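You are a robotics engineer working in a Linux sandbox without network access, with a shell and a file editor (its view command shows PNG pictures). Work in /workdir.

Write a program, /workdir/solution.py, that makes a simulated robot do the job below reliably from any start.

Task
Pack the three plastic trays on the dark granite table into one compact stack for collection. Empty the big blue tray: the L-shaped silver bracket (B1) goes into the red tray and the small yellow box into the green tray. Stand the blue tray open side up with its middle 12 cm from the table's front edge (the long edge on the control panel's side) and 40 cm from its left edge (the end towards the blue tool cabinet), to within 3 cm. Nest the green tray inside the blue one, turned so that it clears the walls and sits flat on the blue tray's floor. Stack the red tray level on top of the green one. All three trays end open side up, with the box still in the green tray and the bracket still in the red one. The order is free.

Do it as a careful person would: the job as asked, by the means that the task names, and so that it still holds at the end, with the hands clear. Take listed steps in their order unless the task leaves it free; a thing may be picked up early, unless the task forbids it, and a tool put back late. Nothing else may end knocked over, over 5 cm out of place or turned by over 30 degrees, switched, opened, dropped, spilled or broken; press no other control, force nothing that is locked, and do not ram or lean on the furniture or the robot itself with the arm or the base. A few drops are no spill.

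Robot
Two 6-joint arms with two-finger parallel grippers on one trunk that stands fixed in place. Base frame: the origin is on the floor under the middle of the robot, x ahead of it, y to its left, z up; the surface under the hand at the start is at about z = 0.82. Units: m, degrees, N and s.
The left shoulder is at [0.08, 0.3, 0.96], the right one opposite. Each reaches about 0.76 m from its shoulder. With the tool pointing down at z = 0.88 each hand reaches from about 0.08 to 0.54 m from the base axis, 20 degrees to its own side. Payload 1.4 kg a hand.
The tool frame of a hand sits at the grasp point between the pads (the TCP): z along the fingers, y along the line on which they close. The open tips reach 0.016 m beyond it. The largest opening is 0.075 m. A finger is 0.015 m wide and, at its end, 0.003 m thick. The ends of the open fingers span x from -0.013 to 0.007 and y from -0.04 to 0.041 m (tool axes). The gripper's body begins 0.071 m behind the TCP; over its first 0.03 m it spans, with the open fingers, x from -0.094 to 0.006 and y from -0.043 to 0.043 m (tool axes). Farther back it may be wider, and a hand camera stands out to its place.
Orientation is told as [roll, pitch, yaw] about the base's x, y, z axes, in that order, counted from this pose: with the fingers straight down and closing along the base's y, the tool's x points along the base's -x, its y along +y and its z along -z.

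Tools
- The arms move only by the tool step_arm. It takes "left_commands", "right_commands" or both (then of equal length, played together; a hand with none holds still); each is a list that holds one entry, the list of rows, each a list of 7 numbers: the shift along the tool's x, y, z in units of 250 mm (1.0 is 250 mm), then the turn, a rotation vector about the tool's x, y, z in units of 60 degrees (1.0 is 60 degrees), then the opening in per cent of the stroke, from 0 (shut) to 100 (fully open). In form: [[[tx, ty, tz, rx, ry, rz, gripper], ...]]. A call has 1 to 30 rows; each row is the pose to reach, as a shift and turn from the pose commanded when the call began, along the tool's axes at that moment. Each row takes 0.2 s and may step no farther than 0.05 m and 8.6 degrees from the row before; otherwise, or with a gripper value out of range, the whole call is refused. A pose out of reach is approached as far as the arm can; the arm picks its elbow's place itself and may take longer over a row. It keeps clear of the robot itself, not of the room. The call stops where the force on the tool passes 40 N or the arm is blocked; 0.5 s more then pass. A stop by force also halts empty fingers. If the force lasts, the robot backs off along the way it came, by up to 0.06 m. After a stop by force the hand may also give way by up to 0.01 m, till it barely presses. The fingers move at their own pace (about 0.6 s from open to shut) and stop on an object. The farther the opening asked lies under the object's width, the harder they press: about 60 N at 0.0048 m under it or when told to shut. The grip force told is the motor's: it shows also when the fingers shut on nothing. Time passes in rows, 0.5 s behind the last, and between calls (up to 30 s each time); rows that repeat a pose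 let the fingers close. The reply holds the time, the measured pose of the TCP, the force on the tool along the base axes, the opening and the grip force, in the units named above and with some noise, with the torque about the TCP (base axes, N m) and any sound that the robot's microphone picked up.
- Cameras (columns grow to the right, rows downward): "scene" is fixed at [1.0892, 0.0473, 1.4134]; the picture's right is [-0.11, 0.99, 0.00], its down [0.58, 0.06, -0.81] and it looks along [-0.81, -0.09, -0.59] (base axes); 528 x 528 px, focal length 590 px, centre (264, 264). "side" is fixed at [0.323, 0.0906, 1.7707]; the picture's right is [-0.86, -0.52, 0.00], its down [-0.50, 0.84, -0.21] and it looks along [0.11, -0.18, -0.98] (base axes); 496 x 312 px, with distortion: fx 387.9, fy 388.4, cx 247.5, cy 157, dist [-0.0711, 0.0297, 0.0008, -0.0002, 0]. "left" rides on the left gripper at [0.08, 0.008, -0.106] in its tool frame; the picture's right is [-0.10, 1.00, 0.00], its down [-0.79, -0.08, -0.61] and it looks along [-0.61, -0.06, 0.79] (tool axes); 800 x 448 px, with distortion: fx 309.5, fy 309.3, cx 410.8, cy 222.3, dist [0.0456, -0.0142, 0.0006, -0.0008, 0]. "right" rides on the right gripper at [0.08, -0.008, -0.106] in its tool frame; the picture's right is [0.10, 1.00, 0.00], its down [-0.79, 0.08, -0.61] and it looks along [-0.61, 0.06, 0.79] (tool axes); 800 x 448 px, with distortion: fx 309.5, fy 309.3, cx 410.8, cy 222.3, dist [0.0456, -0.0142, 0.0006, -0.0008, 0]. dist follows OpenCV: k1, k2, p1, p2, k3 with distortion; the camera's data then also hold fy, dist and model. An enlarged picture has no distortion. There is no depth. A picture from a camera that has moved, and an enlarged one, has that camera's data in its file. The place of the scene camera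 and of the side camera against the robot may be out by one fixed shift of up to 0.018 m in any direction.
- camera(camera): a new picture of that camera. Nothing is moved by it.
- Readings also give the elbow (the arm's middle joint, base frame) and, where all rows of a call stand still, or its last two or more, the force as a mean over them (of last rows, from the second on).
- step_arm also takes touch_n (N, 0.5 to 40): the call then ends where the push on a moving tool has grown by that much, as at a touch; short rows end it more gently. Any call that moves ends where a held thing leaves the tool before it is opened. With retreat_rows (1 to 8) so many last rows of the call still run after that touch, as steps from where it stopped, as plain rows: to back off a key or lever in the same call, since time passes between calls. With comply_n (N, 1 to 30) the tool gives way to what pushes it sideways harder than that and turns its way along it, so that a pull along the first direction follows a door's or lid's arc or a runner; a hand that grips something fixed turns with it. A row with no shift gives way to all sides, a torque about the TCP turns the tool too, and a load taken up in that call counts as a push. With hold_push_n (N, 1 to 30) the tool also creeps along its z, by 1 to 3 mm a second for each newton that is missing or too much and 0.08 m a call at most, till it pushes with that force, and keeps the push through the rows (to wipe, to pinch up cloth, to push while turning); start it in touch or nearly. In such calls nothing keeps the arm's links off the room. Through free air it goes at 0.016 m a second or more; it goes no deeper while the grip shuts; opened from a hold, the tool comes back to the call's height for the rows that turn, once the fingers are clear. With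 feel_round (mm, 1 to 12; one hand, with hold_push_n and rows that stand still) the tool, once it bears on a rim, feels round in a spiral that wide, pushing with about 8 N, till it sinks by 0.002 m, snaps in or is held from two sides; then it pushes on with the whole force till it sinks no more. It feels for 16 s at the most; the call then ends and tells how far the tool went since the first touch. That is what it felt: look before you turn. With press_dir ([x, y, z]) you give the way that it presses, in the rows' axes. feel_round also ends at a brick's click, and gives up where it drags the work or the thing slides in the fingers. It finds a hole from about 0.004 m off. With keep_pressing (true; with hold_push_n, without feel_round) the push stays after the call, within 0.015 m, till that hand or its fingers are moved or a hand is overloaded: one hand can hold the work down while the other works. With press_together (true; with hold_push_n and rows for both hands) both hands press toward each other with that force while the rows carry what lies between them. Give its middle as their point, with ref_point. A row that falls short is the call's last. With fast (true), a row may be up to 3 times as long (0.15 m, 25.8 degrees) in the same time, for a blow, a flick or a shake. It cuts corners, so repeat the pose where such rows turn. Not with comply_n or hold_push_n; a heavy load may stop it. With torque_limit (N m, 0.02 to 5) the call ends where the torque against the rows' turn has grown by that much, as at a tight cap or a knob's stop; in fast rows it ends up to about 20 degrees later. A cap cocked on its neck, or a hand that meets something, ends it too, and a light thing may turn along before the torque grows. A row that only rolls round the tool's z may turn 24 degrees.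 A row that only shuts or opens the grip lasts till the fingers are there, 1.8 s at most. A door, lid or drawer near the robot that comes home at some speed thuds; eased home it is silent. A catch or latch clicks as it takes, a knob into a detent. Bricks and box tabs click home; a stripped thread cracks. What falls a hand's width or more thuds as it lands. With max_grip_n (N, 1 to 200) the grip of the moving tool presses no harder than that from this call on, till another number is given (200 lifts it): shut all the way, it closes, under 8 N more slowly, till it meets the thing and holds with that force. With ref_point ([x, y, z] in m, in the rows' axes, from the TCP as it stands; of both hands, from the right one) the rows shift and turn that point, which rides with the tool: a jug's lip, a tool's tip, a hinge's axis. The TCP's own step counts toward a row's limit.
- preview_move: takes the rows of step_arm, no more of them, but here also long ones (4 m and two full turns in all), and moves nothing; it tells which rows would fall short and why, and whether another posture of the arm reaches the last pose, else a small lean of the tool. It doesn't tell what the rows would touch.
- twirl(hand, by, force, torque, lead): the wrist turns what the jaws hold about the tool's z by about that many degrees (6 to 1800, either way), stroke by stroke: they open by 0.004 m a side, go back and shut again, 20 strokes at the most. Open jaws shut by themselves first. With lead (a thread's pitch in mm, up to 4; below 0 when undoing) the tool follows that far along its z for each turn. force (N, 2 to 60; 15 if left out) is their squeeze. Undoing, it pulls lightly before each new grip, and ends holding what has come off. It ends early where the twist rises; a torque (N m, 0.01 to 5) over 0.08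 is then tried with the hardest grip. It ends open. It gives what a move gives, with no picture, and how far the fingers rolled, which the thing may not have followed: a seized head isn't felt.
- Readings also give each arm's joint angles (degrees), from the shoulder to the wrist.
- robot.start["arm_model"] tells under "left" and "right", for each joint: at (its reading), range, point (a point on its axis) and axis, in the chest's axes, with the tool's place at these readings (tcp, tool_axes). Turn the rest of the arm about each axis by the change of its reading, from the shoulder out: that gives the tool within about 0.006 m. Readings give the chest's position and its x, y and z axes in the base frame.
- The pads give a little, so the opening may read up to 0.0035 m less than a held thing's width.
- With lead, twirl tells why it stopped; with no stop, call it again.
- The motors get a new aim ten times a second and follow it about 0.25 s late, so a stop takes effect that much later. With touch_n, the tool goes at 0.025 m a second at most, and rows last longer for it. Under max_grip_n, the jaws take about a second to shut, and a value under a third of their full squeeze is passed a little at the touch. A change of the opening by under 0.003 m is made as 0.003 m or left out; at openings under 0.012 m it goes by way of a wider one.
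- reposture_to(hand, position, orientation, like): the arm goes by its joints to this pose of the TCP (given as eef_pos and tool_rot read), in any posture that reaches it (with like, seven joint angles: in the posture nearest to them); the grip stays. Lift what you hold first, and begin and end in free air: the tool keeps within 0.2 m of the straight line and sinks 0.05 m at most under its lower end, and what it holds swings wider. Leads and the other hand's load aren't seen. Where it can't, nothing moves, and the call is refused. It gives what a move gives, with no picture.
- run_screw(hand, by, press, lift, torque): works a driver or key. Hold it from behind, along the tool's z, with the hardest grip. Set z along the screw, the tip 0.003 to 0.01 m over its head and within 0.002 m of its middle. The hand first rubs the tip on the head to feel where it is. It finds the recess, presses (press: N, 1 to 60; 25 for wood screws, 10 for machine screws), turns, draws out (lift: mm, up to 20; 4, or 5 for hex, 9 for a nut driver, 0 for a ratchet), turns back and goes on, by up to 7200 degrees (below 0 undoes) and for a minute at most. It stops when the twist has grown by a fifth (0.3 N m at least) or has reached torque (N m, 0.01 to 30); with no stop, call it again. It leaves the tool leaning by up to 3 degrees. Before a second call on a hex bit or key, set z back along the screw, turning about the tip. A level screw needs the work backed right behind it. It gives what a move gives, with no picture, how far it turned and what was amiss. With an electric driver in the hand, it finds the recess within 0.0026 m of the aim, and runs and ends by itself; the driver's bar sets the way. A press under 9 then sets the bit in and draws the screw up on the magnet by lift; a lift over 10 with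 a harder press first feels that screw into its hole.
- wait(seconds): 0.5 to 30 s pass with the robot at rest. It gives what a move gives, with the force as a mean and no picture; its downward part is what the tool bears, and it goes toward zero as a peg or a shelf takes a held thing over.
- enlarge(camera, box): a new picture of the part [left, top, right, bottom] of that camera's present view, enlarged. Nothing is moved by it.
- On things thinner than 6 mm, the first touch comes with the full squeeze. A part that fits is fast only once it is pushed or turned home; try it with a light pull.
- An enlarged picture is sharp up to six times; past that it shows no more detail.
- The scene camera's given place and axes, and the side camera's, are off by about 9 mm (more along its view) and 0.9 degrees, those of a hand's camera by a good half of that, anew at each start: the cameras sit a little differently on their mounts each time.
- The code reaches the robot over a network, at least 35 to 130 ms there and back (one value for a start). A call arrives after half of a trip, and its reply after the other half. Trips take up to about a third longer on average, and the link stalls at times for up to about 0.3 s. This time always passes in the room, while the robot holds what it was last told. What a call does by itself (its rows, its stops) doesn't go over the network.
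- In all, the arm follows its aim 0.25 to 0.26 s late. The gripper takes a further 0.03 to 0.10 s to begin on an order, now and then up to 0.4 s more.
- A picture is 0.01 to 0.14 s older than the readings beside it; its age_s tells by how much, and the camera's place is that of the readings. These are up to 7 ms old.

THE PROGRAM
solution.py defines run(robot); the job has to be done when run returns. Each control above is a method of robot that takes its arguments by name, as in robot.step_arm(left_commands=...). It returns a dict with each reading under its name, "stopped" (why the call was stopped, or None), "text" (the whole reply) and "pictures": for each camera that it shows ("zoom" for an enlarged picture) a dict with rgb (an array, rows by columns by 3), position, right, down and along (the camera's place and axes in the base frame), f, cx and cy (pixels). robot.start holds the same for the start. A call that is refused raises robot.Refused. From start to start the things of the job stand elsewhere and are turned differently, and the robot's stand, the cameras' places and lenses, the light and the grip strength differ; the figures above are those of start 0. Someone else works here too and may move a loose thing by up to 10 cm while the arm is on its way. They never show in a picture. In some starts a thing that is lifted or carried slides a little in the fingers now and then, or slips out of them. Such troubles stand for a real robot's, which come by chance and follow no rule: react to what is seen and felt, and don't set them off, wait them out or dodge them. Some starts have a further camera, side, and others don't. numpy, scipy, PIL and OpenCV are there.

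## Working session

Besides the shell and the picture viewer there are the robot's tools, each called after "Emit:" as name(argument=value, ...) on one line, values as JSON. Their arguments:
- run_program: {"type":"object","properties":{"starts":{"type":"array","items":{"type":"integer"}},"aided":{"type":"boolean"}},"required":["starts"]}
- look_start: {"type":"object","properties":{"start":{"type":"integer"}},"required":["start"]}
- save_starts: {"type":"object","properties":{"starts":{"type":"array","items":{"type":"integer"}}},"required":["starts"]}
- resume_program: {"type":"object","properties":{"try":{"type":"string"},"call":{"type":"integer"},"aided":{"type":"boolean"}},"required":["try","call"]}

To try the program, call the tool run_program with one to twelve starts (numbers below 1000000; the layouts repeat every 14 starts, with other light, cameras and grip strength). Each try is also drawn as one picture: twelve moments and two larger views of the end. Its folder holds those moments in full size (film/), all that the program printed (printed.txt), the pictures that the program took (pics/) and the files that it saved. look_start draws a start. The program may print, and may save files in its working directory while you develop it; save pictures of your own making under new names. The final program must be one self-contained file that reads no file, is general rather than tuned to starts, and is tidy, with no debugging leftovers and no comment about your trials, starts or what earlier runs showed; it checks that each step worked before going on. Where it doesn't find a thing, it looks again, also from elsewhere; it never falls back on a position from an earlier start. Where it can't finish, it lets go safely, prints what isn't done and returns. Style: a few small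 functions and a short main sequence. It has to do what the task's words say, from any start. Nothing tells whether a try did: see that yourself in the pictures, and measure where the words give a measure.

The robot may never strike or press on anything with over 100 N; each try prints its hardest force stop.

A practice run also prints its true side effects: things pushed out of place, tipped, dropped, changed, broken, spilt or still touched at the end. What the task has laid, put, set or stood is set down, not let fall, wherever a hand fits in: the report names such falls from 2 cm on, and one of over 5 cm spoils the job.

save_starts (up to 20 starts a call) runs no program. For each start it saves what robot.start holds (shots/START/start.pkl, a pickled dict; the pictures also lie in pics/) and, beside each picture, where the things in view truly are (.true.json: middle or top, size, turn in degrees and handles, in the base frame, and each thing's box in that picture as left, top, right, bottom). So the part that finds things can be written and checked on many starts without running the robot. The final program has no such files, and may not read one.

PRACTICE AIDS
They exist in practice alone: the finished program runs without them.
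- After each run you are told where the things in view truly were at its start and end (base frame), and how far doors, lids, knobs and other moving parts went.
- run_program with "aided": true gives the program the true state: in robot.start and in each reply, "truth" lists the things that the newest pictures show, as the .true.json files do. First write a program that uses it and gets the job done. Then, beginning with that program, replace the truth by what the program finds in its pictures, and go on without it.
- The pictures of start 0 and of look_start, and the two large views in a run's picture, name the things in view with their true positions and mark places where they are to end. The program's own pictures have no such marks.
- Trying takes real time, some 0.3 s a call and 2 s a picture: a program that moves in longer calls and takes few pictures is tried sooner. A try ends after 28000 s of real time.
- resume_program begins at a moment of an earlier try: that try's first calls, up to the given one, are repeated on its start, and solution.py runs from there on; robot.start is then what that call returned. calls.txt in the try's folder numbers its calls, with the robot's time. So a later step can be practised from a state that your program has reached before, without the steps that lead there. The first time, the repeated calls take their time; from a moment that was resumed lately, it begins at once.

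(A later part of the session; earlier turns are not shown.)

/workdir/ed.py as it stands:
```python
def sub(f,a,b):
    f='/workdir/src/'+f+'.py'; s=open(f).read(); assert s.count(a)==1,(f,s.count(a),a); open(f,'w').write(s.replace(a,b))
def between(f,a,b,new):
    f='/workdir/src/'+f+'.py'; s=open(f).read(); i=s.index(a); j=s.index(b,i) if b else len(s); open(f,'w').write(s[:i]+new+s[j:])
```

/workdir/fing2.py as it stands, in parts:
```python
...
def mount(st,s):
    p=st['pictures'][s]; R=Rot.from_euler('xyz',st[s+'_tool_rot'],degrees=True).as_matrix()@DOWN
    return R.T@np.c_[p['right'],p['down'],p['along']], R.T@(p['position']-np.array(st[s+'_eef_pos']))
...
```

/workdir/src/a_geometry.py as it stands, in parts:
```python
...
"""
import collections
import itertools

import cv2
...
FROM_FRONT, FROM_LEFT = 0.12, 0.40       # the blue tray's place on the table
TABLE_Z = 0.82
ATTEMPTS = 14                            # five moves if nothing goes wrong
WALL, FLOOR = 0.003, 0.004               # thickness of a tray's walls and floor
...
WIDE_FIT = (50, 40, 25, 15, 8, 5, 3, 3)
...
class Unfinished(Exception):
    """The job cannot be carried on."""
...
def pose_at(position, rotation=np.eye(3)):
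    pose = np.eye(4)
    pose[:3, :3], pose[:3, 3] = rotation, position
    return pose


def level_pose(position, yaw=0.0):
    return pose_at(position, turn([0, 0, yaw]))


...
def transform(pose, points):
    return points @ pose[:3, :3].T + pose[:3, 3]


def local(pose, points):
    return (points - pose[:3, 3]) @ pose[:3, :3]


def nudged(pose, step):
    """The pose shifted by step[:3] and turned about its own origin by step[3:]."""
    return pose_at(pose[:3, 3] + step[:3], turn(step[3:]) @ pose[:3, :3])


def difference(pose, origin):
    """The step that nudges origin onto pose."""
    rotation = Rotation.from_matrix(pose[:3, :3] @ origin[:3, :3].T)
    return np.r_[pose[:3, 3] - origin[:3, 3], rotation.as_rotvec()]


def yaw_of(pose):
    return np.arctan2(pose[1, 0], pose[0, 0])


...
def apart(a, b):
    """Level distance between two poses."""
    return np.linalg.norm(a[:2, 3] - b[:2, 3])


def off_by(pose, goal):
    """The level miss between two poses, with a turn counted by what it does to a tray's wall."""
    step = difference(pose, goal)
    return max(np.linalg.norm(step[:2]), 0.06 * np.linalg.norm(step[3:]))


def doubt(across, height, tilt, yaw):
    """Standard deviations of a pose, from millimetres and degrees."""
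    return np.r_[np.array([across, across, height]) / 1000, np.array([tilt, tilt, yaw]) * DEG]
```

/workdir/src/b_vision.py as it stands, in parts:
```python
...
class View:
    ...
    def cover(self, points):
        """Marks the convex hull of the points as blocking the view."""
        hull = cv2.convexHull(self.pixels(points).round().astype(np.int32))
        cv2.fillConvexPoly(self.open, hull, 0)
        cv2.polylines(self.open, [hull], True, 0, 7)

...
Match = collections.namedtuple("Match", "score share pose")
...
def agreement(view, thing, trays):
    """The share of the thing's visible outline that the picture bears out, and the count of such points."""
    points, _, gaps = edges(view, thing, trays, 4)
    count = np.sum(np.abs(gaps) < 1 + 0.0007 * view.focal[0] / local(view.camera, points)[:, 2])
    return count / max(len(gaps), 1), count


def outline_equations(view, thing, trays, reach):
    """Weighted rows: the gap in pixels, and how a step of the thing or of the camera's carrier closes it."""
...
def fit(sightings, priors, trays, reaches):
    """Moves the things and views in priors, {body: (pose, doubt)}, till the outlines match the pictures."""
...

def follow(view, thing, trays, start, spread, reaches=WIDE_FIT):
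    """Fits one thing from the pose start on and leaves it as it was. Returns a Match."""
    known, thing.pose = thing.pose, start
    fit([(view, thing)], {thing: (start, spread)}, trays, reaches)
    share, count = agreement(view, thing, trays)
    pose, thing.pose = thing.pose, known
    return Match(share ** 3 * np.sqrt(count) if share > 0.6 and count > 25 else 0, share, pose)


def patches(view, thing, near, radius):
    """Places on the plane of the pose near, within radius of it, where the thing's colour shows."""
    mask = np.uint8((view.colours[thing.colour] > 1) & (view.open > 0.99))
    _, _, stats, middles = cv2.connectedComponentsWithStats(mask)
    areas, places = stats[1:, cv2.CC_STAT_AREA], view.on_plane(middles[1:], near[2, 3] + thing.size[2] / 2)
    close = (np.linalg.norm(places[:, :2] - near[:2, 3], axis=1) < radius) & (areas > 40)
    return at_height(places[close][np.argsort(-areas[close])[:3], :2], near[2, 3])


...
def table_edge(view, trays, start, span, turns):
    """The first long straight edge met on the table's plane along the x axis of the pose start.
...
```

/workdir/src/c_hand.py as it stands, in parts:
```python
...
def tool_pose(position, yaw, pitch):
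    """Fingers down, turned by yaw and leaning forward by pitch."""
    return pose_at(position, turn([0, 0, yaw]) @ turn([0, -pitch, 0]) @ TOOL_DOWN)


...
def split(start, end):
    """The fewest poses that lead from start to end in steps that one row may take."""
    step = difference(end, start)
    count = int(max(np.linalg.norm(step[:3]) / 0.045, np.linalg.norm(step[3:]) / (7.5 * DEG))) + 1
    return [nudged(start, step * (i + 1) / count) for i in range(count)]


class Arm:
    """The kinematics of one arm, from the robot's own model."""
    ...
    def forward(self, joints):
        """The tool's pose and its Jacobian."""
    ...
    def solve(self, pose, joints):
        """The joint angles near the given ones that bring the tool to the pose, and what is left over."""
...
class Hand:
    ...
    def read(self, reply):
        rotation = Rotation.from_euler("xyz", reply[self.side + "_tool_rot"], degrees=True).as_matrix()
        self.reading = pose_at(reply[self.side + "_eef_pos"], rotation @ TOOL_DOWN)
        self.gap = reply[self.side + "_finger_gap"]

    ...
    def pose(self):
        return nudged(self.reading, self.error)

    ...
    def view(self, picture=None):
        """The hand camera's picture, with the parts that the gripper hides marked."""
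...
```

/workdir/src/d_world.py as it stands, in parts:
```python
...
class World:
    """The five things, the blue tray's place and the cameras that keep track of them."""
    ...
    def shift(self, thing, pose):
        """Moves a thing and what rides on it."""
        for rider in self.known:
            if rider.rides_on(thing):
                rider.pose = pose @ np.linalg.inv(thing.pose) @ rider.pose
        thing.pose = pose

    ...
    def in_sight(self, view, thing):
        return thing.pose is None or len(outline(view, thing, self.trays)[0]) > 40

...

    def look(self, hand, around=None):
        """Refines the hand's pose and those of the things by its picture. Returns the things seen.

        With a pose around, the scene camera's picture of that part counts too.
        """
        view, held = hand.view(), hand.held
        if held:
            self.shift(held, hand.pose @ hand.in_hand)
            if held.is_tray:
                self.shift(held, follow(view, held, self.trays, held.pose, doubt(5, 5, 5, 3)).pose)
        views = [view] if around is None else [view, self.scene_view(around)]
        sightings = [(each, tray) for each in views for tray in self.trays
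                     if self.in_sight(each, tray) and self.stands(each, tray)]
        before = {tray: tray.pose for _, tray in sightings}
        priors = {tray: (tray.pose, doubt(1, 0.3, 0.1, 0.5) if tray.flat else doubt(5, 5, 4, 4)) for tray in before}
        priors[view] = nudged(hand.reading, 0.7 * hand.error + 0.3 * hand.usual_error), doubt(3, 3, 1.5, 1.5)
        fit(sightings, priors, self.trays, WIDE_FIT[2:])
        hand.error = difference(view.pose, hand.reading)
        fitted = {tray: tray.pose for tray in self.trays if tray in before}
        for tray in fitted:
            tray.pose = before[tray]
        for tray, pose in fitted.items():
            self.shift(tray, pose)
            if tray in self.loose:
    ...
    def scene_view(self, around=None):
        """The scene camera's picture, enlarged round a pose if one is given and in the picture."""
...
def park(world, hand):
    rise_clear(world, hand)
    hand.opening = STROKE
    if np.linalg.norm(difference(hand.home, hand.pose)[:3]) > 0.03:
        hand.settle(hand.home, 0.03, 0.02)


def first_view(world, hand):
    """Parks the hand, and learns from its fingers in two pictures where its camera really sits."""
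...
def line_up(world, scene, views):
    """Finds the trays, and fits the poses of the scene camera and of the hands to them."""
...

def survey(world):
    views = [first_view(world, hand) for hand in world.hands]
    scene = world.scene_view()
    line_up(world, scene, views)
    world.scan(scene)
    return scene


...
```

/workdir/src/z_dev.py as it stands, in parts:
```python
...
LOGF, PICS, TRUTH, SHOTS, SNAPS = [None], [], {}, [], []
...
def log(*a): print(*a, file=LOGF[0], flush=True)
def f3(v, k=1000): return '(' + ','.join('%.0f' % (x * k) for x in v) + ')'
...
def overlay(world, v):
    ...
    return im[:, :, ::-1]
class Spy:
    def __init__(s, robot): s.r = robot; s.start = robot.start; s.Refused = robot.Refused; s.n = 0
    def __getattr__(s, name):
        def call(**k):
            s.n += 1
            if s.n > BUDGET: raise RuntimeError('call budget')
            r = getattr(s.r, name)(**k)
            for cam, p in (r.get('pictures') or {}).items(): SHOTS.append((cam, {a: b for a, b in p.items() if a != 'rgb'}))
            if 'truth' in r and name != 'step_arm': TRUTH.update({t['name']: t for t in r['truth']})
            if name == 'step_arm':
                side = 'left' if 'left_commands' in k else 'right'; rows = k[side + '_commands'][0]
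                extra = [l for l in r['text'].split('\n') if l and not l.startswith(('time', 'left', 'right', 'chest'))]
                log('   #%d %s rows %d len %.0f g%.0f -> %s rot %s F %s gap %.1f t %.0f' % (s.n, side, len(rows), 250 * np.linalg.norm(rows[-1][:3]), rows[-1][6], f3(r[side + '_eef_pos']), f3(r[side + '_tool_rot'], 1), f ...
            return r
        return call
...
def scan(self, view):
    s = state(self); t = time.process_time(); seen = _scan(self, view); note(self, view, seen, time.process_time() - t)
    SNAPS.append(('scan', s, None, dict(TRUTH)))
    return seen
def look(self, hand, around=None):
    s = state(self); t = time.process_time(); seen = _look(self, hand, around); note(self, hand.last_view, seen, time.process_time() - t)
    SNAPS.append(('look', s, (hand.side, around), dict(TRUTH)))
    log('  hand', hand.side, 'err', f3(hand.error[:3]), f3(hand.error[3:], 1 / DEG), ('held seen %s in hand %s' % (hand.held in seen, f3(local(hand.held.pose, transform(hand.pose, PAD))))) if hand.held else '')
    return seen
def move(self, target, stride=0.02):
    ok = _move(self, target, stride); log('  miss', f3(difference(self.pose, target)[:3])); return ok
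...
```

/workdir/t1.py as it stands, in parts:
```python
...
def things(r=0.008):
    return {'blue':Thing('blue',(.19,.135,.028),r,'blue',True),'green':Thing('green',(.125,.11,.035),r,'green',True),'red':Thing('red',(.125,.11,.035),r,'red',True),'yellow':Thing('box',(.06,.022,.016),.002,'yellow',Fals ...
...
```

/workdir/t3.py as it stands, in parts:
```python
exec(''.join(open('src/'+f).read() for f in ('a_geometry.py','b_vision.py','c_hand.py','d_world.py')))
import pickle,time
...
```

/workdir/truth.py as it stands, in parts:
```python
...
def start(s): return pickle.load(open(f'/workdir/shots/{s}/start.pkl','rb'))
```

View /workdir/m.png

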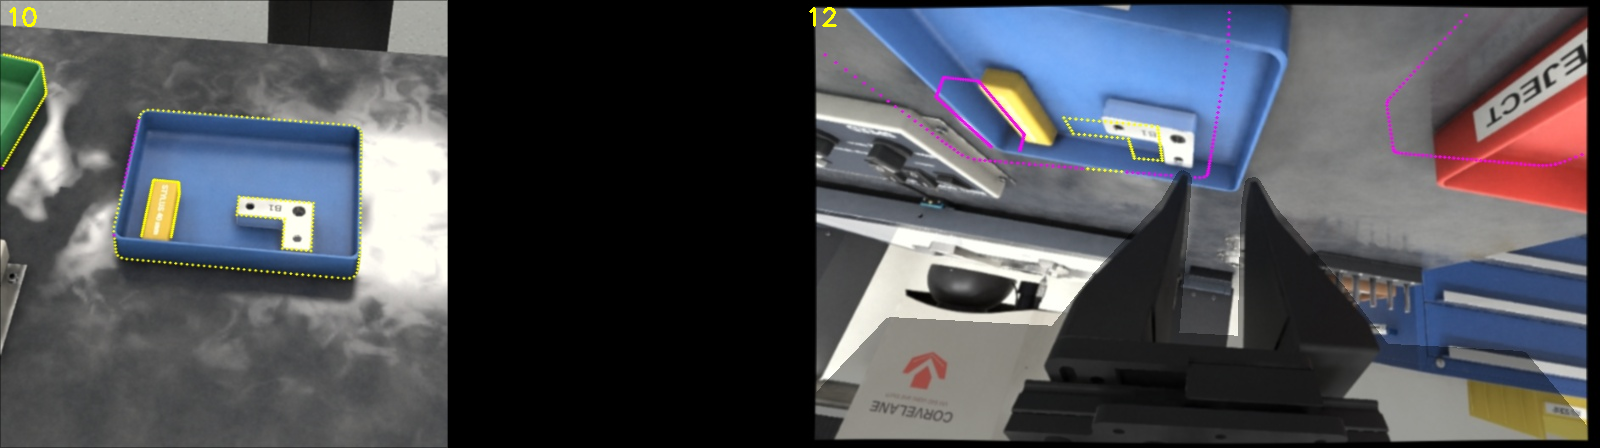

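```bash
cd /workdir; cat > replay.py <<'E'
import pickle,glob,cv2,numpy as np,os,sys,importlib.util
def load_code():
    src=''.join(open(f).read() for f in sorted(glob.glob('/workdir/src/[a-e]_*.py')))
    dev=open('/workdir/src/z_dev.py').read(); src+=dev[:dev.index('class Spy')]
    m=type(sys)('S'); exec(compile(src,'S','exec'),m.__dict__); return m
S=load_code()
rgb=lambda f: cv2.imread(f)[:,:,::-1].copy()
class Fake:
    def __init__(s,d):
        s.d=d; s.start,s.shots,s.snaps=pickle.load(open(d+'/snaps.pkl','rb'))
        for c,p in s.start['pictures'].items(): p['rgb']=rgb(f'{d}/pics/000_{c}.png')
        s.files=[f for f in sorted(glob.glob(d+'/pics/*.png'),key=lambda f:int(os.path.basename(f).split('_')[0])) if not os.path.basename(f).startswith('000')]
        assert len(s.files)==len(s.shots),(len(s.files),len(s.shots)); s.k=0; s.n=0
    def pic(s,k): c,p=s.shots[k]; return dict(p,rgb=rgb(s.files[k]))
    def camera(s,**k):
        s.k+=1; c=s.shots[s.k-1][0]; p=s.pic(s.k-1); return {'pictures':{c:p,'zoom':p,'scene':p}}
    enlarge=camera
    def world(s,i):
        kind,st,arg,truth=s.snaps[i]; w=S.World(s); T=lambda j: None if j is None else w.things[j]
        for t,(p,b,f) in zip(w.things,st['things']): t.pose,t.base,t.flat=p,T(b),f
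        for h,v in zip(w.hands,st['hands']):
            for k,x in v.items(): setattr(h,k,x)
            h.held=T(v['held'])
        w.scene_pose,w.place=st['scene'],st['place']; s.k=st['shot']; s.n=st['n']
        S.TRUTH.clear(); S.TRUTH.update(truth); return w
    def find(s,n):
        for i,(kind,st,arg,_) in enumerate(s.snaps):
            if st['n']+(0 if kind=='scan' else 1 if arg[1] is None else 2)==n: return i
    def play(s,i):
        kind,st,arg,truth=s.snaps[i]; w=s.world(i)
        if kind=='scan':
            s.k-=1; v=w.scene_view() if s.shots[s.k][0] in('scene','zoom') else None
            return w,v,w.scan(v),None
        h=w.hands[arg[0]=='right']; seen=w.look(h,arg[1]); return w,h.last_view,seen,h
def runs(*ns): return [d for n in ns for d in sorted(glob.glob(f'/workdir/runs/{n}_*')) if os.path.exists(d+'/snaps.pkl')]
E
cat > t6.py <<'E'
from replay import *
DEG=S.DEG
f=Fake('runs/009_start7')
ims=[]
for n in (7,12):
    i=f.find(n); w=f.world(i); h=w.hands[f.snaps[i][2][0]=='right']; v=h.view()
    ims.append(S.overlay(w,v))
    print(n,'usual',S.f3(h.usual_error[:3]),S.f3(h.usual_error[3:],1/DEG),'mount',S.f3(h.mount[:3,3]-h.told_mount[:3,3]))
    for t in w.trays:
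        m=S.follow(v,t,w.trays,t.pose,S.doubt(8,4,2,3)); print(t.name,m.score,m.share,S.off_by(m.pose,t.pose),w.in_sight(v,t))
    S.fit([(v,t) for t in w.trays],{v:(v.pose,S.doubt(5,5,5,5))},w.trays,(90,80,60)+S.WIDE_FIT)
    e=S.difference(v.pose,h.reading); print('err',S.f3(e[:3]),S.f3(e[3:],1/DEG),[S.agreement(v,t,w.trays) for t in w.trays])
    ims.append(S.overlay(w,v))
cv2.imwrite('m.png',np.vstack([np.hstack(ims[:2]),np.hstack(ims[2:])]))
E
python3 t6.py
```

```text
7 usual (-1,-2,-2) (-2,6,2) mount (8,5,-13)
blue tray 6.521778820022688 0.8344370860927153 0.018539712030502854 True
green tray 0 0.0 0.0 False
red tray 13.038404810405298 1.0 0.017340005083961 True
err (-1,8,-4) (0,5,2) [(np.float64(0.8666666666666667), np.int64(130)), (np.float64(0.0), np.int64(0)), (np.float64(0.9766081871345029), np.int64(167))]
12 usual (-0,2,-3) (1,3,2) mount (-6,-2,3)
blue tray 9.9498743710662 1.0 0.027914846616140007 True
green tray 0 0.0 0.0 False
red tray 0 0.21978021978021978 0.01955311054496517 True
err (2,-16,-11) (-4,4,2) [(np.float64(0.9696969696969697), np.int64(96)), (np.float64(0.0), np.int64(0)), (np.float64(1.0), np.int64(71))]
```

View /workdir/m.png

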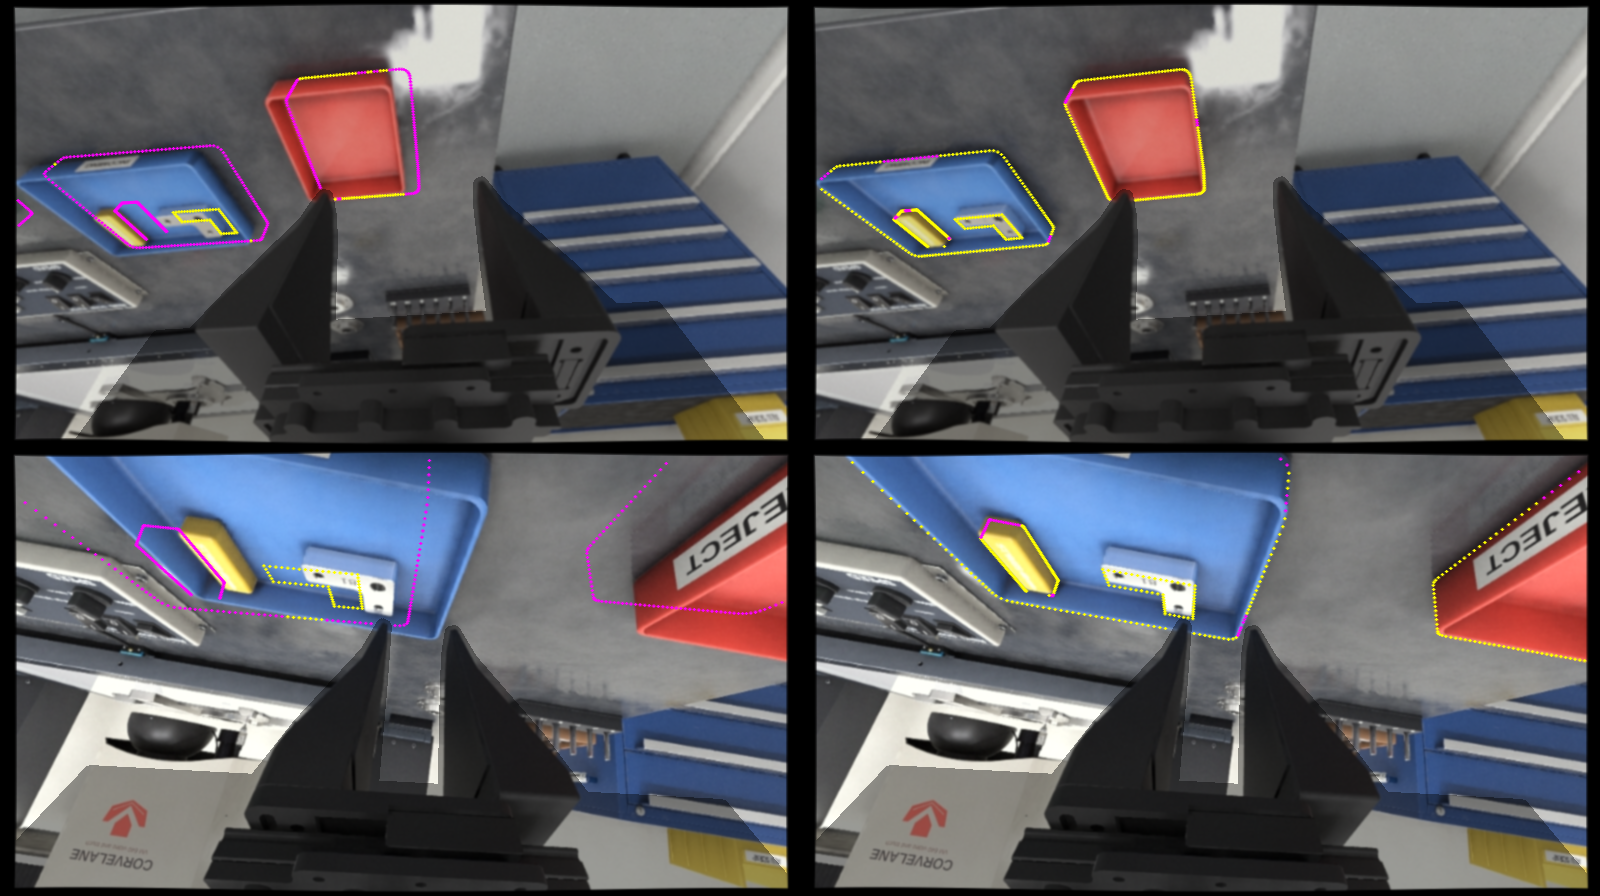

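```bash
cd /workdir; cat > t7.py <<'E'
from replay import *
DEG=S.DEG
out={}
for d in runs('009'):
    f=Fake(d); rows=[]
    for i,(kind,st,arg,truth) in enumerate(f.snaps):
        if kind!='look': continue
        w=f.world(i); h=w.hands[arg[0]=='right']; v=h.view()
        trays=[t for t in w.trays if t in w.loose and t.flat and w.in_sight(v,t)]
        if h.held:
            w.shift(h.held,h.pose@h.in_hand)
        if not trays: continue
        p=v.pose
        S.fit([(v,t) for t in trays],{v:(p,S.doubt(8,8,5,5))},w.trays,(60,)+S.WIDE_FIT)
        ag=[S.agreement(v,t,w.trays) for t in trays]
        if min(a[0] for a in ag)<0.7: continue
        A=np.vstack([S.outline_equations(v,t,w.trays,3)[2] for t in trays])
        rows.append(dict(n=st['n'],side=h.side,reading=h.reading,pose=v.pose,info=A.T@A,q=h.arm.solve(h.reading,h.arm.rest)[0],held=h.held and h.held.name,mount=h.mount,told=h.told_mount))
    out[d]=(f.start['arm_model'],f.start['chest position'],rows); print(d,len(rows),flush=True)
pickle.dump(out,open('err.pkl','wb'))
E
python3 t7.py; python3 - <<'E'
import pickle,sys; sys.path.insert(0,'/workdir')
from replay import *
o=pickle.load(open('/workdir/err.pkl','rb'))
for d in ('/workdir/runs/009_start7','/workdir/runs/009_start4'):
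  for r in o[d][2]:
    e=S.difference(r['pose'],r['reading']); sd=np.sqrt(np.diag(np.linalg.inv(r['info']+np.eye(6)*100)))
    print(r['n'],r['side'][0],S.f3(r['q'],1/S.DEG),S.f3(e[:3]),S.f3(e[3:],10/S.DEG),'sd',S.f3(sd[:3]),S.f3(sd[3:],10/S.DEG),r['held'])
E
```

```text
/workdir/runs/009_start10 35
/workdir/runs/009_start11 34
/workdir/runs/009_start12 38
/workdir/runs/009_start13 34
/workdir/runs/009_start2 35
/workdir/runs/009_start3 32
/workdir/runs/009_start4 28
/workdir/runs/009_start5 30
/workdir/runs/009_start6 33
/workdir/runs/009_start7 7
/workdir/runs/009_start8 32
/workdir/runs/009_start9 38
6 l (11,12,82,71,94,9) (-1,9,-5) (3,54,17) sd (1,1,2) (2,3,1) None
11 r (42,44,62,46,116,37) (2,-16,-11) (-43,35,21) sd (1,0,0) (1,3,2) None
13 r (45,37,67,49,117,41) (4,-15,-12) (-48,38,19) sd (1,1,0) (1,3,2) None
19 r (42,44,62,46,116,37) (2,-16,-11) (-43,36,21) sd (1,0,0) (1,3,2) None
21 r (45,36,68,48,118,40) (4,-15,-12) (-48,38,20) sd (1,1,0) (1,3,2) None
27 r (42,44,61,46,116,37) (2,-16,-11) (-43,35,21) sd (1,0,0) (1,3,2) None
29 r (45,37,67,49,118,40) (4,-16,-11) (-48,37,20) sd (1,1,0) (2,3,2) None
6 l (10,18,73,80,91,7) (3,1,-4) (-5,-16,28) sd (2,1,2) (2,4,2) None
11 r (18,42,61,55,95,16) (2,4,2) (7,-24,-18) sd (0,1,0) (1,2,1) None
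13 r (17,55,49,56,96,14) (0,5,1) (10,-31,-14) sd (0,0,0) (2,3,1) None
15 r (17,56,53,50,97,14) (1,4,2) (10,-29,-15) sd (0,0,0) (1,3,1) None
20 r (17,55,50,53,96,14) (-1,4,1) (10,-23,-14) sd (26,34,41) (43,35,2) blue tray
22 r (20,36,85,38,98,16) (-2,4,5) (12,-25,-14) sd (4,2,4) (6,5,4) blue tray
24 r (20,37,87,34,98,17) (-1,3,4) (10,-27,-13) sd (3,2,2) (4,5,4) blue tray
28 r (22,24,88,44,98,19) (1,4,3) (10,-26,-19) sd (1,1,1) (1,3,2) None
34 l (39,40,71,31,113,27) (1,-0,1) (-20,-11,21) sd (1,1,0) (2,4,2) None
36 l (36,50,64,28,114,24) (-0,-2,1) (-21,-12,18) sd (1,0,0) (1,4,3) None
38 l (36,52,68,22,114,25) (-1,-1,1) (-20,-16,13) sd (3,2,0) (2,6,19) None
42 l (36,50,61,30,114,25) (-1,-2,0) (-18,-12,22) sd (1,0,0) (1,4,2) bracket
44 l (10,31,94,12,79,-13) (-1,-1,2) (-14,0,24) sd (0,0,0) (1,2,1) bracket
46 l (10,36,99,0,79,-13) (-2,-1,3) (-15,-1,22) sd (0,0,0) (1,1,2) bracket
50 l (9,21,102,12,77,-14) (-1,-2,3) (-16,-0,25) sd (1,0,0) (1,2,1) None
56 r (23,38,69,53,99,20) (2,4,2) (10,-24,-18) sd (0,0,0) (1,2,1) None
58 r (22,49,58,51,99,19) (1,5,2) (11,-29,-15) sd (1,0,0) (1,4,1) None
60 r (22,51,63,45,99,19) (0,5,3) (9,-29,-15) sd (1,0,1) (2,7,4) None
63 r (21,50,54,55,99,19) (-0,4,1) (10,-33,-14) sd (1,0,0) (1,4,1) yellow box
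65 r (-8,34,80,51,73,-44) (2,1,2) (-4,-23,-15) sd (0,0,0) (1,2,0) yellow box
67 r (-8,37,88,39,72,-44) (1,0,3) (-4,-25,-15) sd (0,0,0) (1,2,1) yellow box
71 r (-12,26,86,53,71,-48) (1,-1,1) (-4,-27,-16) sd (1,0,1) (1,2,1) None
77 r (-6,24,89,60,100,44) (4,-0,0) (-11,-35,-17) sd (1,1,1) (4,4,3) None
79 r (-10,31,86,54,100,40) (4,0,1) (-8,-31,-16) sd (1,1,1) (4,3,2) None
81 r (-10,33,91,48,99,40) (4,-0,2) (-9,-30,-16) sd (0,0,1) (3,3,2) None
87 r (21,55,42,72,94,20) (-0,3,-0) (2,-29,-23) sd (1,0,1) (3,3,2) green tray
90 r (22,55,51,62,94,19) (0,3,1) (2,-29,-23) sd (0,0,1) (3,3,1) green tray
95 r (24,43,58,67,95,22) (0,5,-1) (6,-29,-22) sd (1,0,1) (2,3,1) None
```

```bash
cd /workdir; cat > t8.py <<'E'
from replay import *
DEG=S.DEG
o=pickle.load(open('/workdir/err.pkl','rb'))
def basis(arm,r,model):
    tool,J=arm.forward(r['q']); R=tool[:3,:3]; Z=np.zeros((3,3))
    T=np.block([[R,Z],[Z,R]]); B=[];sd=[]
    if 'w' in model: B.append(np.eye(6)); sd+= [.004]*3+[(2 if model=='w' else .3)*DEG]*3
    if 't' in model: B.append(T); sd+=[.004]*3+[2*DEG]*3
    if 'j' in model: B.append(J); sd+=[.5*DEG]*3+[2*DEG]*3
    return np.hstack(B),np.array(sd)
for model in ('w','t','j','wt','jt','jtw'):
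    res=[];first=[]
    for d,(am,chest,rows) in o.items():
        for side in ('left','right'):
            arm=S.Arm(am[side],chest); R=[r for r in rows if r['side']==side]
            H=None;g=0;last=None
            for k,r in enumerate(R):
                B,sd=basis(arm,r,model); e=S.difference(r['pose'],r['reading'])
                if H is None: H=np.diag(1/sd**2); g=np.zeros(len(sd))
                C=np.linalg.inv(r['info']+np.eye(6)*1e-3)+np.diag([.001]*3+[.3*DEG]*3)**2; W=np.linalg.inv(C)
                if last is not None and np.abs(r['q']-last).max()>20*DEG and np.sqrt(np.diag(C))[:3].max()<.003:
                    res.append(e-B@np.linalg.solve(H,g))
                last=r['q']; H+=B.T@W@B; g+=B.T@W@e
            if model=='jtw' and len(R)>8: x=np.linalg.solve(H,g); print(d[-3:],side[0],'w',S.f3(x[:3]),S.f3(x[3:6],10/DEG),'t',S.f3(x[6:9]),S.f3(x[9:12],10/DEG),'j',S.f3(x[12:],10/DEG))
    res=np.array(res); print(model,len(res),'rms',S.f3(np.sqrt((res**2).mean(0))[:3],1e4),S.f3(np.sqrt((res**2).mean(0))[3:],10/DEG),'max',S.f3(abs(res).max(0)[:3]),S.f3(abs(res).max(0)[3:],10/DEG))
E
python3 t8.py
```

```text
w 75 rms (19,24,18) (9,9,4) max (4,7,8) (31,39,13)
t 75 rms (26,29,18) (13,12,4) max (7,9,8) (50,40,12)
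j 75 rms (21,22,18) (7,9,3) max (5,6,8) (28,33,11)
wt 75 rms (21,31,19) (12,12,4) max (7,11,8) (42,39,12)
jt 75 rms (28,28,18) (9,9,3) max (16,10,8) (28,36,12)
t10 l w (-4,1,-1) (1,-2,-0) t (0,1,1) (-0,2,13) j (-5,-0,-2,1,-15,-16)
t10 r w (5,1,1) (-1,1,0) t (1,-2,0) (-3,-6,-7) j (2,4,-0,12,2,-11)
t11 l w (8,-1,-1) (3,-4,1) t (1,1,-1) (3,1,4) j (1,-0,1,13,2,-5)
t11 r w (7,2,-0) (-2,-3,0) t (0,-1,-2) (-1,-5,-18) j (4,1,3,6,10,-21)
t12 l w (-2,3,1) (3,-0,-1) t (-3,-1,1) (1,-2,-3) j (-4,4,1,-5,-16,5)
t12 r w (8,-6,-1) (1,-3,1) t (-0,1,-2) (-1,-0,18) j (-2,3,-0,19,-13,19)
t13 l w (10,-2,1) (2,-2,-1) t (2,0,2) (-1,-8,6) j (4,1,-2,24,16,-6)
t13 r w (2,-1,-1) (-1,-1,-0) t (-4,-1,2) (17,-12,-1) j (-2,-0,2,10,-21,-3)
rt2 l w (-4,2,2) (-1,-3,1) t (-1,1,-0) (2,-4,-7) j (-2,4,1,-8,-16,4)
rt2 r w (1,-4,-0) (-2,-0,0) t (-2,1,1) (4,-6,-3) j (-1,1,1,7,-12,-1)
rt3 l w (-1,4,2) (2,-1,-0) t (2,1,-0) (1,-0,-2) j (-2,5,-1,-6,-10,-0)
rt3 r w (-6,-4,-0) (-0,-5,-1) t (1,1,-4) (4,-0,4) j (5,1,4,-21,2,7)
rt4 r w (-5,-3,2) (-4,-6,-0) t (1,1,0) (1,-3,10) j (4,0,2,-21,1,11)
rt5 l w (0,4,-0) (-1,-4,0) t (1,0,1) (3,-4,2) j (-5,1,1,4,-15,-2)
rt5 r w (-10,-0,1) (-1,-2,0) t (0,-1,-0) (-5,-5,10) j (-1,0,-1,-22,-9,9)
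rt6 l w (11,0,-0) (1,-5,1) t (-0,0,0) (0,7,9) j (5,3,0,19,11,-10)
rt6 r w (1,5,-2) (-2,-2,-1) t (1,-1,-1) (-8,-2,-8) j (4,-1,2,-2,19,-9)
rt8 l w (5,2,1) (-0,1,2) t (-1,3,1) (6,-4,-3) j (-6,6,1,17,-15,-3)
rt8 r w (-4,-1,0) (-1,-3,-0) t (1,-0,-3) (-3,-5,7) j (6,3,1,-16,4,6)
rt9 l w (-5,-2,2) (-1,-8,-1) t (0,-1,-1) (-2,1,3) j (3,3,4,-16,7,-2)
rt9 r w (12,2,-0) (-2,-2,0) t (1,-2,1) (-6,1,-6) j (4,3,1,28,16,-9)
jtw 75 rms (21,20,17) (8,8,3) max (10,7,8) (27,36,12)
```

```bash
cd /workdir; cat > trouble.py <<'E'
import pickle,glob,sys,numpy as np
N=('incoming tray', 'pass tray', 'reject tray', 'stylus box', 'angle bracket')
for d in sorted(glob.glob(f'runs/{sys.argv[1]}_*')):
    try: start,shots,snaps=pickle.load(open(d+'/snaps.pkl','rb'))
    except Exception: continue
    prev={t['name']:t for t in start.get('truth',[])}; out=[]; was=set(); ih=None
    for kind,st,arg,tr in snaps:
        held={h['held'] for h in st['hands']}-{None}
        moving=set(held)
        for _ in range(3): moving|={i for i,t in enumerate(st['things']) if t[1] in moving}
        for i,n in enumerate(N):
            if n in tr and n in prev:
                dd=np.array(tr[n]['centre'])-prev[n]['centre']; dy=(tr[n]['yaw']-prev[n]['yaw']+180)%360-180
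                if i not in moving|was and (np.linalg.norm(dd)>.006 or abs(dy)>5): out.append('%d:%s moved %s %d'%(st['n'],n[:4],np.round(dd*1000),dy))
                if tr[n].get('tilt',0)>5 and prev[n].get('tilt',0)<=5: out.append('%d:%s tilt %d'%(st['n'],n[:4],tr[n]['tilt']))
        for h in st['hands']:
            if h['held'] is not None:
                if ih is not None and ih[0]==h['held']:
                    s=h['in_hand'][:3,3]-ih[1][:3,3]
                    if np.linalg.norm(s)>.005: out.append('%d:%s slid %s'%(st['n'],N[h['held']][:4],np.round(s*1000)))
                ih=h['held'],h['in_hand']
        if not held: ih=None
        prev=dict(prev,**tr); was=moving
    print(d[5:],out)
E
python3 trouble.py 009; ls runs | head -30; grep -il "someone\|moved" runs/*/printed.txt runs/*/calls.txt 2>/dev/null | head
```

```text
009_start10 []
009_start11 []
009_start12 []
009_start13 ['114:reje slid [ 2. -0.  7.]']
009_start2 []
009_start3 []
009_start4 []
009_start5 []
009_start6 []
009_start7 []
009_start8 []
009_start9 []
002_start0
003_start0
003_start10
003_start6
004_start0
005_start0
006_start0
007_start0
008_start1
008_start10
008_start3
008_start6
009_start10
009_start11
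009_start12
009_start13
009_start2
009_start3
009_start4
009_start5
009_start6
009_start7
009_start8
009_start9
```

```bash
cd /workdir; for d in runs/00[2-6]*; do echo $d $(wc -l < $d/calls.txt) $(ls $d | head -8 | tr '\n' ' '); done; head -c 1500 runs/003_start6/printed.txt; sed -n 1,60p runs/003_start6/solution.py
```

```text
runs/002_start0 32 calls.txt film film.png log.pkl pics printed.txt solution.py
runs/003_start0 87 calls.txt film film.png log.pkl pics printed.txt solution.py
runs/003_start10 87 calls.txt film film.png log.pkl pics printed.txt solution.py
runs/003_start6 87 calls.txt film film.png log.pkl pics printed.txt solution.py
runs/004_start0 1089 calls.txt dev.txt film film.png pics printed.txt solution.py v006_0.jpg
runs/005_start0 200 calls.txt dev.txt film film.png pics printed.txt solution.py v006_0.jpg
runs/006_start0 96 calls.txt dev.txt film film.png pics printed.txt solution.py v006_0.jpg
left [0.36 0.3  0.97] hold 0 t 1.4 None err mm [-1.1  0.1 -5.2] deg [ 0.4  0.8 -0.3] [0.8, 0.1, -1.5] 0.075
left [0.33 0.3  0.99] hold 0 t 2.9 None err mm [ 2.1  1.2 -1.8] deg [0.2 0.  0.5] [3.0, 0.8, 1.3] 0.075
left [0.36 0.3  0.99] hold 0 t 5.0 None err mm [-2.1  1.2 -0.3] deg [ 0.1 -0.4  0.4] [-4.1, 0.8, -1.6] 0.075
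left [0.36 0.3  0.99] hold 0 t 8.8 None err mm [ 0.4 -0.6 -2. ] deg [ 0.   0.4 -0.7] [1.7, 0.6, 0.9] 0.075
left [0.469 0.166 0.93 ] hold 0 t 13.6 None err mm [-0.7  1.9  1.3] deg [ 0.2 -0.4  0.3] [0.7, -0.5, 0.5] 0.075
left [0.469 0.166 0.93 ] hold 0 t 16.0 None err mm [-2.1 -1.6  2. ] deg [-0.3  0.2 -0.7] [-4.5, 1.1, -1.3] 0.075
left [0.469 0.166 0.93 ] hold 0 t 18.9 None err mm [ 0.4 -1.9  1.1] deg [-0.3 -0.2 -0.9] [6.8, -2.5, 2.0] 0.075
left [0.469 0.166 0.93 ] hold 0 t 21.4 None err mm [ 1.1 -1.6 -0.3] deg [-0.2 -0.2 -0.4] [6.1, -1.9, 1.4] 0.075
left [0.479 0.166 0.9  ] hold 0 t 24.9 None err mm [1.4 1.9 5.9] deg [ 0.2 -0.9  0.6] [0.8, 0.3, 1.5] 0.075
left [0.479 0.166 0.9  ] hold 0 t 26.0 None err mm [0.2 1.7 3.2] deg [ 0.1 -0.3  0.6] [-3.6, 1.4, -0.7] 0.053
left [0.479 0.166 0.9  ] hold 0 t 27.1 None err mm [0.  1.5 3.1] deg [ 0.2 -0.2  0.6] [-4.9, 2.3, -1.5] 0.03
left [0.479 0.166 0.9  ] hold 0 t 28.2 None err mm [1.2 0.8 2.4] deg [ 0.1 -0.6  0.5] [1.9, -0.2, 1.0] 0.011
left [0.479 0.166 0.9  ] hold 0 t 29.3 None err mm [0.7 1.  2.3] deg [ 0.1 -0.4  0.4] [-1.7, 0.8, -0.2] 0.0
left [0.499 0.047 0.96 ] hold 0 t 31.2 None err mm [ 7.7 10.7  2.6] deg [-1.7 -import numpy as np, pickle, time
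from scipy.spatial.transform import Rotation as Rot
DOWN=np.diag([-1.,1,-1])
def rv(v): return Rot.from_rotvec(v).as_matrix()
def ori(yaw,pitch): return rv([0,0,np.radians(yaw)])@rv([0,-np.radians(pitch),0])@DOWN
LOG=[]
def pose(r,s): return np.array(r[s+'_eef_pos']),Rot.from_euler('xyz',r[s+'_tool_rot'],degrees=True).as_matrix()@DOWN
def run(robot):
    st={'r':robot.start}
    cmd={s:pose(robot.start,s) for s in ('left','right')}
    def move(s,p,R,g=100,hold=0,**k):
        p=np.array(p,float)
        p0,R0=cmd[s]; cmd[s]=(p,R)
        d=R0.T@(p-p0); w=Rot.from_matrix(R0.T@R).as_rotvec()
        n=max(1,int(np.ceil(max(np.linalg.norm(d)/0.025,np.linalg.norm(w)/0.1))))
        rows=[list(d*i/n/0.25)+list(w*i/n/np.radians(60))+[g] for i in range(1,n+1)]
        rows+=[rows[-1]]*hold
        r=robot.step_arm(**{s+'_commands':[rows]},**k); st['r']=r; LOG.append(('move '+s,dict(r)))
        p1,R1=pose(r,s); print(s,p,'hold',hold,'t',r['time'],r['stopped'],'err mm',((p1-p)*1000).round(1),'deg',np.degrees(Rot.from_matrix(R1@R.T).as_rotvec()).round(1),r[s+'_ft_force'],r[s+'_finger_gap'])
        extra=[l for l in r['text'].split('\n') if not l.startswith(('time','left','right','chest'))]
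        if extra: print('    ',extra)
        return r
    def cam(c):
        r=robot.camera(camera=c); LOG.append(('cam '+c,dict(r),dict(st['r'])))
    LOG.append(('start',dict(robot.start)))
    T={t['name']:np.array(t['centre']) for t in robot.start['truth']}
    for s,sg in (('left',1),('right',-1)):
        move(s,[0.36,0.3*sg,0.97],ori(0,0)); cam(s)
        move(s,[0.33,0.3*sg,0.99],ori(-20*sg,-0)); cam(s)
        move(s,[0.36,0.3*sg,0.99],ori(-60*sg,0)); cam(s)
        move(s,[0.36,0.3*sg,0.99],ori(30*sg,0)); cam(s)
        c=T['reject tray' if sg>0 else 'pass tray']
        for yaw in (-80,-30,30,80):
            move(s,[c[0]-0.03,c[1],0.93],ori(yaw,10)); cam(s)
        move(s,[c[0]-0.02,c[1],0.90],ori(0,10)); cam(s)
        for g in (70,40,15,0):
            move(s,[c[0]-0.02,c[1],0.90],ori(0,10),g); cam(s)
        b=T['incoming tray']
        move(s,[b[0]-0.1,b[1]+0.1*sg,0.96],ori(-20*sg,15),50); cam(s)
        move(s,[b[0]-0.05,b[1]+0.08*sg,0.92],ori(0,25),50); cam(s)
        move(s,[b[0]-0.05,b[1]+0.08*sg,0.89],ori(0,25),50); cam(s)
        if sg>0:
          q=np.array([0.5,0.1,0.92])
          move(s,q,ori(0,20),50)
          move(s,q,ori(0,20),50,3)
          move(s,q,ori(0,20),50,8)
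          for d in ([0,0,-.003],[0,0,-.003],[0,0,-.003],[0,0,-.02],[.003,0,0],[.003,0,0],[-.003,0,0],[-.003,0,0],[0,.003,0],[0,.003,0],[0,-.003,0],[0,-.003,0],[0,0,.003],[0,0,.003],[0,0,.02],[0,0,-.02]):
            q=q+d; move(s,q,ori(0,20),50)
          move(s,q,ori(0,20),50,5)
        move(s,[0.38,0.3*sg,0.96],ori(0,0))
    cam('scene')
    pickle.dump(LOG,open('log.pkl','wb'))
```

```bash
cd /workdir; python3 - <<'E'
import pickle,glob,numpy as np
for d in sorted(glob.glob('runs/00[23]_*')):
    L=pickle.load(open(d+'/log.pkl','rb')); prev={}
    for k,e in enumerate(L):
        r=e[1]
        if not isinstance(r,dict): continue
        for t in r.get('truth',[]):
            n=t['name']
            if n in prev and ('tray' in n or 'box' in n or 'brack' in n):
                dd=np.array(t['centre'])-prev[n]['centre']
                if np.linalg.norm(dd)>.005: print(d,k,e[0],'t',r['time'],n,np.round(dd*1000),t['yaw']-prev[n]['yaw'],'L',r['left_eef_pos'],'R',r['right_eef_pos'],prev[n]['centre'])
            prev[n]=t
E
```

```text
runs/003_start0 17 move left t 25.9 reject tray [55. 16.  0.] -1.0 L [0.467, 0.2315, 0.9054] R [0.3976, -0.2999, 0.8846] [0.486, 0.229, 0.837]
runs/003_start10 70 move right t 79.4 pass tray [-40.  46.   0.] 0.0 L [0.3818, 0.2996, 0.9584] R [0.446, -0.181, 0.9047] [0.466, -0.184, 0.837]
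```

```bash
cd /workdir; python3 - <<'E'
from ed import *
sub('a_geometry','import collections\n','import collections\nimport copy\n')
between('b_vision','def follow(','def patches','''def follow(view, thing, trays, start, spread, reaches=WIDE_FIT, body=None):
    """Fits one body, by default the thing, from the pose start on and leaves it as it was. Returns a Match."""
    body = body or thing
    known, body.pose = body.pose, start
    fit([(view, thing)], {body: (start, spread)}, trays, reaches)
    share, count = agreement(view, thing, trays)
    pose, body.pose = body.pose, known
    return Match(share ** 3 * np.sqrt(count) if share > 0.6 and count > 25 else 0, share, pose)


''')
sub('d_world','''    def look(self, hand, around=None):''','''    def find_hand(self, hand, view):
        """The hand's rough pose, by the standing tray that its picture shows best."""
        trays, masked = [tray for tray in self.trays if tray in self.loose], copy.copy(view)
        masked.open = view.open.copy()
        if hand.held:
            masked.cover(transform(hand.pose @ hand.in_hand, hand.held.skin))
        matches = [follow(masked, tray, trays, hand.pose, doubt(5, 5, 2.5, 2.5), body=masked)
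                   for tray in trays if tray.flat and self.in_sight(masked, tray)]
        matches = [match for match in matches if np.linalg.norm(difference(match.pose, hand.reading)[:3]) < 0.03]
        return max(matches + [Match(4, 0, hand.pose)], key=lambda match: match.score).pose

    def look(self, hand, around=None):''')
sub('d_world','''        view, held = hand.view(), hand.held
        if held:
            self.shift(held, hand.pose @ hand.in_hand)
''','''        view, held = hand.view(), hand.held
        expected = nudged(hand.reading, 0.7 * hand.error + 0.3 * hand.usual_error)
        view.pose = self.find_hand(hand, view)
        if held:
            self.shift(held, view.pose @ hand.in_hand)
''')
sub('d_world','''priors[view] = nudged(hand.reading, 0.7 * hand.error + 0.3 * hand.usual_error), doubt(3, 3, 1.5, 1.5)''','''priors[view] = expected, doubt(4, 4, 2, 2)''')
E
cat > t9.py <<'E'
from replay import *
DEG=S.DEG
for d in runs('009'):
    f=Fake(d); w,v,seen,h=f.play(1); T=np.array(S.TRUTH['granite table']['centre'])
    views=[v]
    for k,hand in enumerate(w.hands):
        hand.gap=.075; hand.error=hand.usual_error; views.append(hand.view(f.pic(k)))
        hand.reading=f.snaps[0][1]['hands'][k]['reading']
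    f.k=2; views.append(w.scene_view())
    middle=S.level_pose([*w.blue.pose[:2,3],.82]); facing=middle@S.level_pose([0,0,0],np.pi)
    fr=[S.table_edge(x,w.trays,facing,(-.4,.4),np.arange(-8,8.1,.25)*DEG) for x in views]
    facing=fr[-1]@S.level_pose([-.12,-.12,0],-np.pi/2)
    le=[S.table_edge(x,w.trays,facing,(-.1,.3),np.arange(-2,2.1,.25)*DEG) for x in views]
    print(d[-3:],[t.name[:3] for t in seen],'front',[None if e is None else '%.0f/%.1f'%(1000*(e[0,3]-T[0]+.61),S.yaw_of(e)/DEG%360-180) for e in fr],'left',[None if e is None else round(1000*(e[1,3]-T[1]-.83)) for e in le])
E
python3 t9.py
```

```text
t10 ['blu', 'gre', 'red', 'yel'] front ['261/6.2', '4/0.2', '265/1.0', '5/0.5'] left [-5, 0, None, None]
t11 ['blu', 'gre', 'red', 'yel', 'bra'] front ['12/0.2', '5/0.0', '7/-0.2', '9/0.0'] left [-4, -2, None, -4]
t12 ['blu', 'red', 'yel', 'bra'] front ['8/0.0', '4/0.0', '8/-0.2', '7/0.0'] left [-4, -3, None, None]
t13 ['blu', 'gre', 'red', 'yel', 'bra'] front ['174/0.0', '4/0.2', '4/0.2', '6/0.2'] left [-1, 2, None, -1]
rt2 ['blu', 'gre', 'red', 'yel'] front ['5/-0.2', '5/0.2', '6/-0.2', '7/-0.2'] left [-5, -1, None, -5]
rt3 ['blu', 'gre', 'red', 'yel', 'bra'] front ['10/-0.5', '4/0.0', '5/0.2', '7/0.0'] left [-1, 3, None, None]
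rt4 ['blu', 'red', 'yel', 'bra'] front ['8/0.0', '6/-0.2', '7/0.0', '10/0.2'] left [-3, -1, None, None]
rt5 ['blu', 'red', 'yel', 'bra'] front ['9/0.5', '3/0.2', '3/0.2', '7/0.0'] left [-2, 2, None, None]
rt6 ['blu', 'red', 'yel', 'bra'] front [None, '5/-0.2', '7/-0.2', '9/-0.2'] left [-2, -1, None, None]
rt7 ['blu', 'red', 'yel', 'bra'] front ['127/5.2', '4/-0.2', '5/0.0', '9/-0.2'] left [0, 3, None, None]
rt8 ['blu', 'red', 'yel', 'bra'] front ['6/0.0', '-217/-0.2', '7/0.0', '9/0.0'] left [1, 3, None, None]
rt9 ['blu', 'gre', 'red', 'yel'] front [None, '3/0.0', '3/0.5', '10/0.2'] left [-6, -2, None, -5]
```

```bash
cd /workdir; python3 - <<'E'
from ed import *
sub('a_geometry','''TABLE_Z = 0.82
''','''TABLE_Z, BEVEL = 0.82, 0.004             # the table's top, and the width of the bevel round it
''')
between('d_world','def survey(world):',None,'''def agreed_edge(world, views, start, span, turns):
    """The table's edge that lies beyond the trays along the x axis of start, where two views agree on it; or None."""
    start = start @ pose_at([max(local(start, tray.pose[:3, 3])[0] for tray in world.trays), 0, 0])
    edges = [table_edge(view, world.trays, start, span, np.arange(-turns, turns + 0.1, 0.25) * DEG) for view in views]
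    edges = [edge for edge in edges if edge is not None]
    group = max(([other for other in edges if apart(other, edge) < 0.012] for edge in edges), key=len, default=[])
    if len(group) > 1:
        return nudged(group[0], np.mean([difference(edge, group[0]) for edge in group], 0)) @ pose_at([BEVEL, 0, 0])


def find_place(world, views):
    """The blue tray's place, from the table's front edge and its left edge. The left hand looks till both are sure."""
    hand, middle = world.hands[0], level_pose([*world.blue.pose[:2, 3], TABLE_Z], np.pi)
    for x, y, yaw in ((0.38, 0.27, -10), (0.42, 0.20, 15), (0.34, 0.22, -50), (0.44, 0.30, -25)):
        hand.move(tool_pose([x, y, 1.02], yaw * DEG, 10 * DEG))
        if world.look(hand):
            views.append(hand.last_view)
        front = agreed_edge(world, views, middle, (-0.4, 0.4), 8)
        if front is not None:
            facing = front @ level_pose([-FROM_FRONT, 0, 0], -np.pi / 2)
            left = agreed_edge(world, views, facing, (-0.3, 0.1), 2)
            if left is not None:
                park(world, hand)
                return facing @ pose_at([local(facing, left[:3, 3])[0] - FROM_LEFT, 0, 0])
    raise Unfinished("the table's edges were not found")


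def sweep(world):
    """Searches with the hands' cameras for the things that are missing."""
    for hand in world.hands:
        for x, y, yaw in ((0.42, 0.25, 0), (0.46, 0.02, -20), (0.32, 0.08, -30)):
            if world.missing and hand.move(tool_pose([x, hand.sign * y, 1.0], hand.sign * yaw * DEG, 10 * DEG)):
                world.look(hand)
                world.scan(hand.last_view, world.missing)
        park(world, hand)


def overview(world):
    """Brings all poses up to date, with the hands parked."""
    world.scan(world.scene_view())
    for thing in world.missing + [world.blue]:
        world.scan(world.scene_view(thing.pose))
    sweep(world)
    if world.missing:
        raise Unfinished(f"the {world.missing[0].name} was not found")


def survey(world):
    """Finds the things and the blue tray's place."""
    views = [first_view(world, hand) for hand in world.hands]
    scene = world.scene_view()
    line_up(world, scene, views)
    overview(world)
    world.place = find_place(world, [scene] + views)
''')
E
grep -n "facing" src/d_world.py; python3 - <<'E'
import numpy as np
# sign check of the sideways span: facing has x along +y (left); its y axis then points along -x (towards the robot)
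E
```

```text
232:            facing = front @ level_pose([-FROM_FRONT, 0, 0], -np.pi / 2)
233:            left = agreed_edge(world, views, facing, (-0.3, 0.1), 2)
236:                return facing @ pose_at([local(facing, left[:3, 3])[0] - FROM_LEFT, 0, 0])
```

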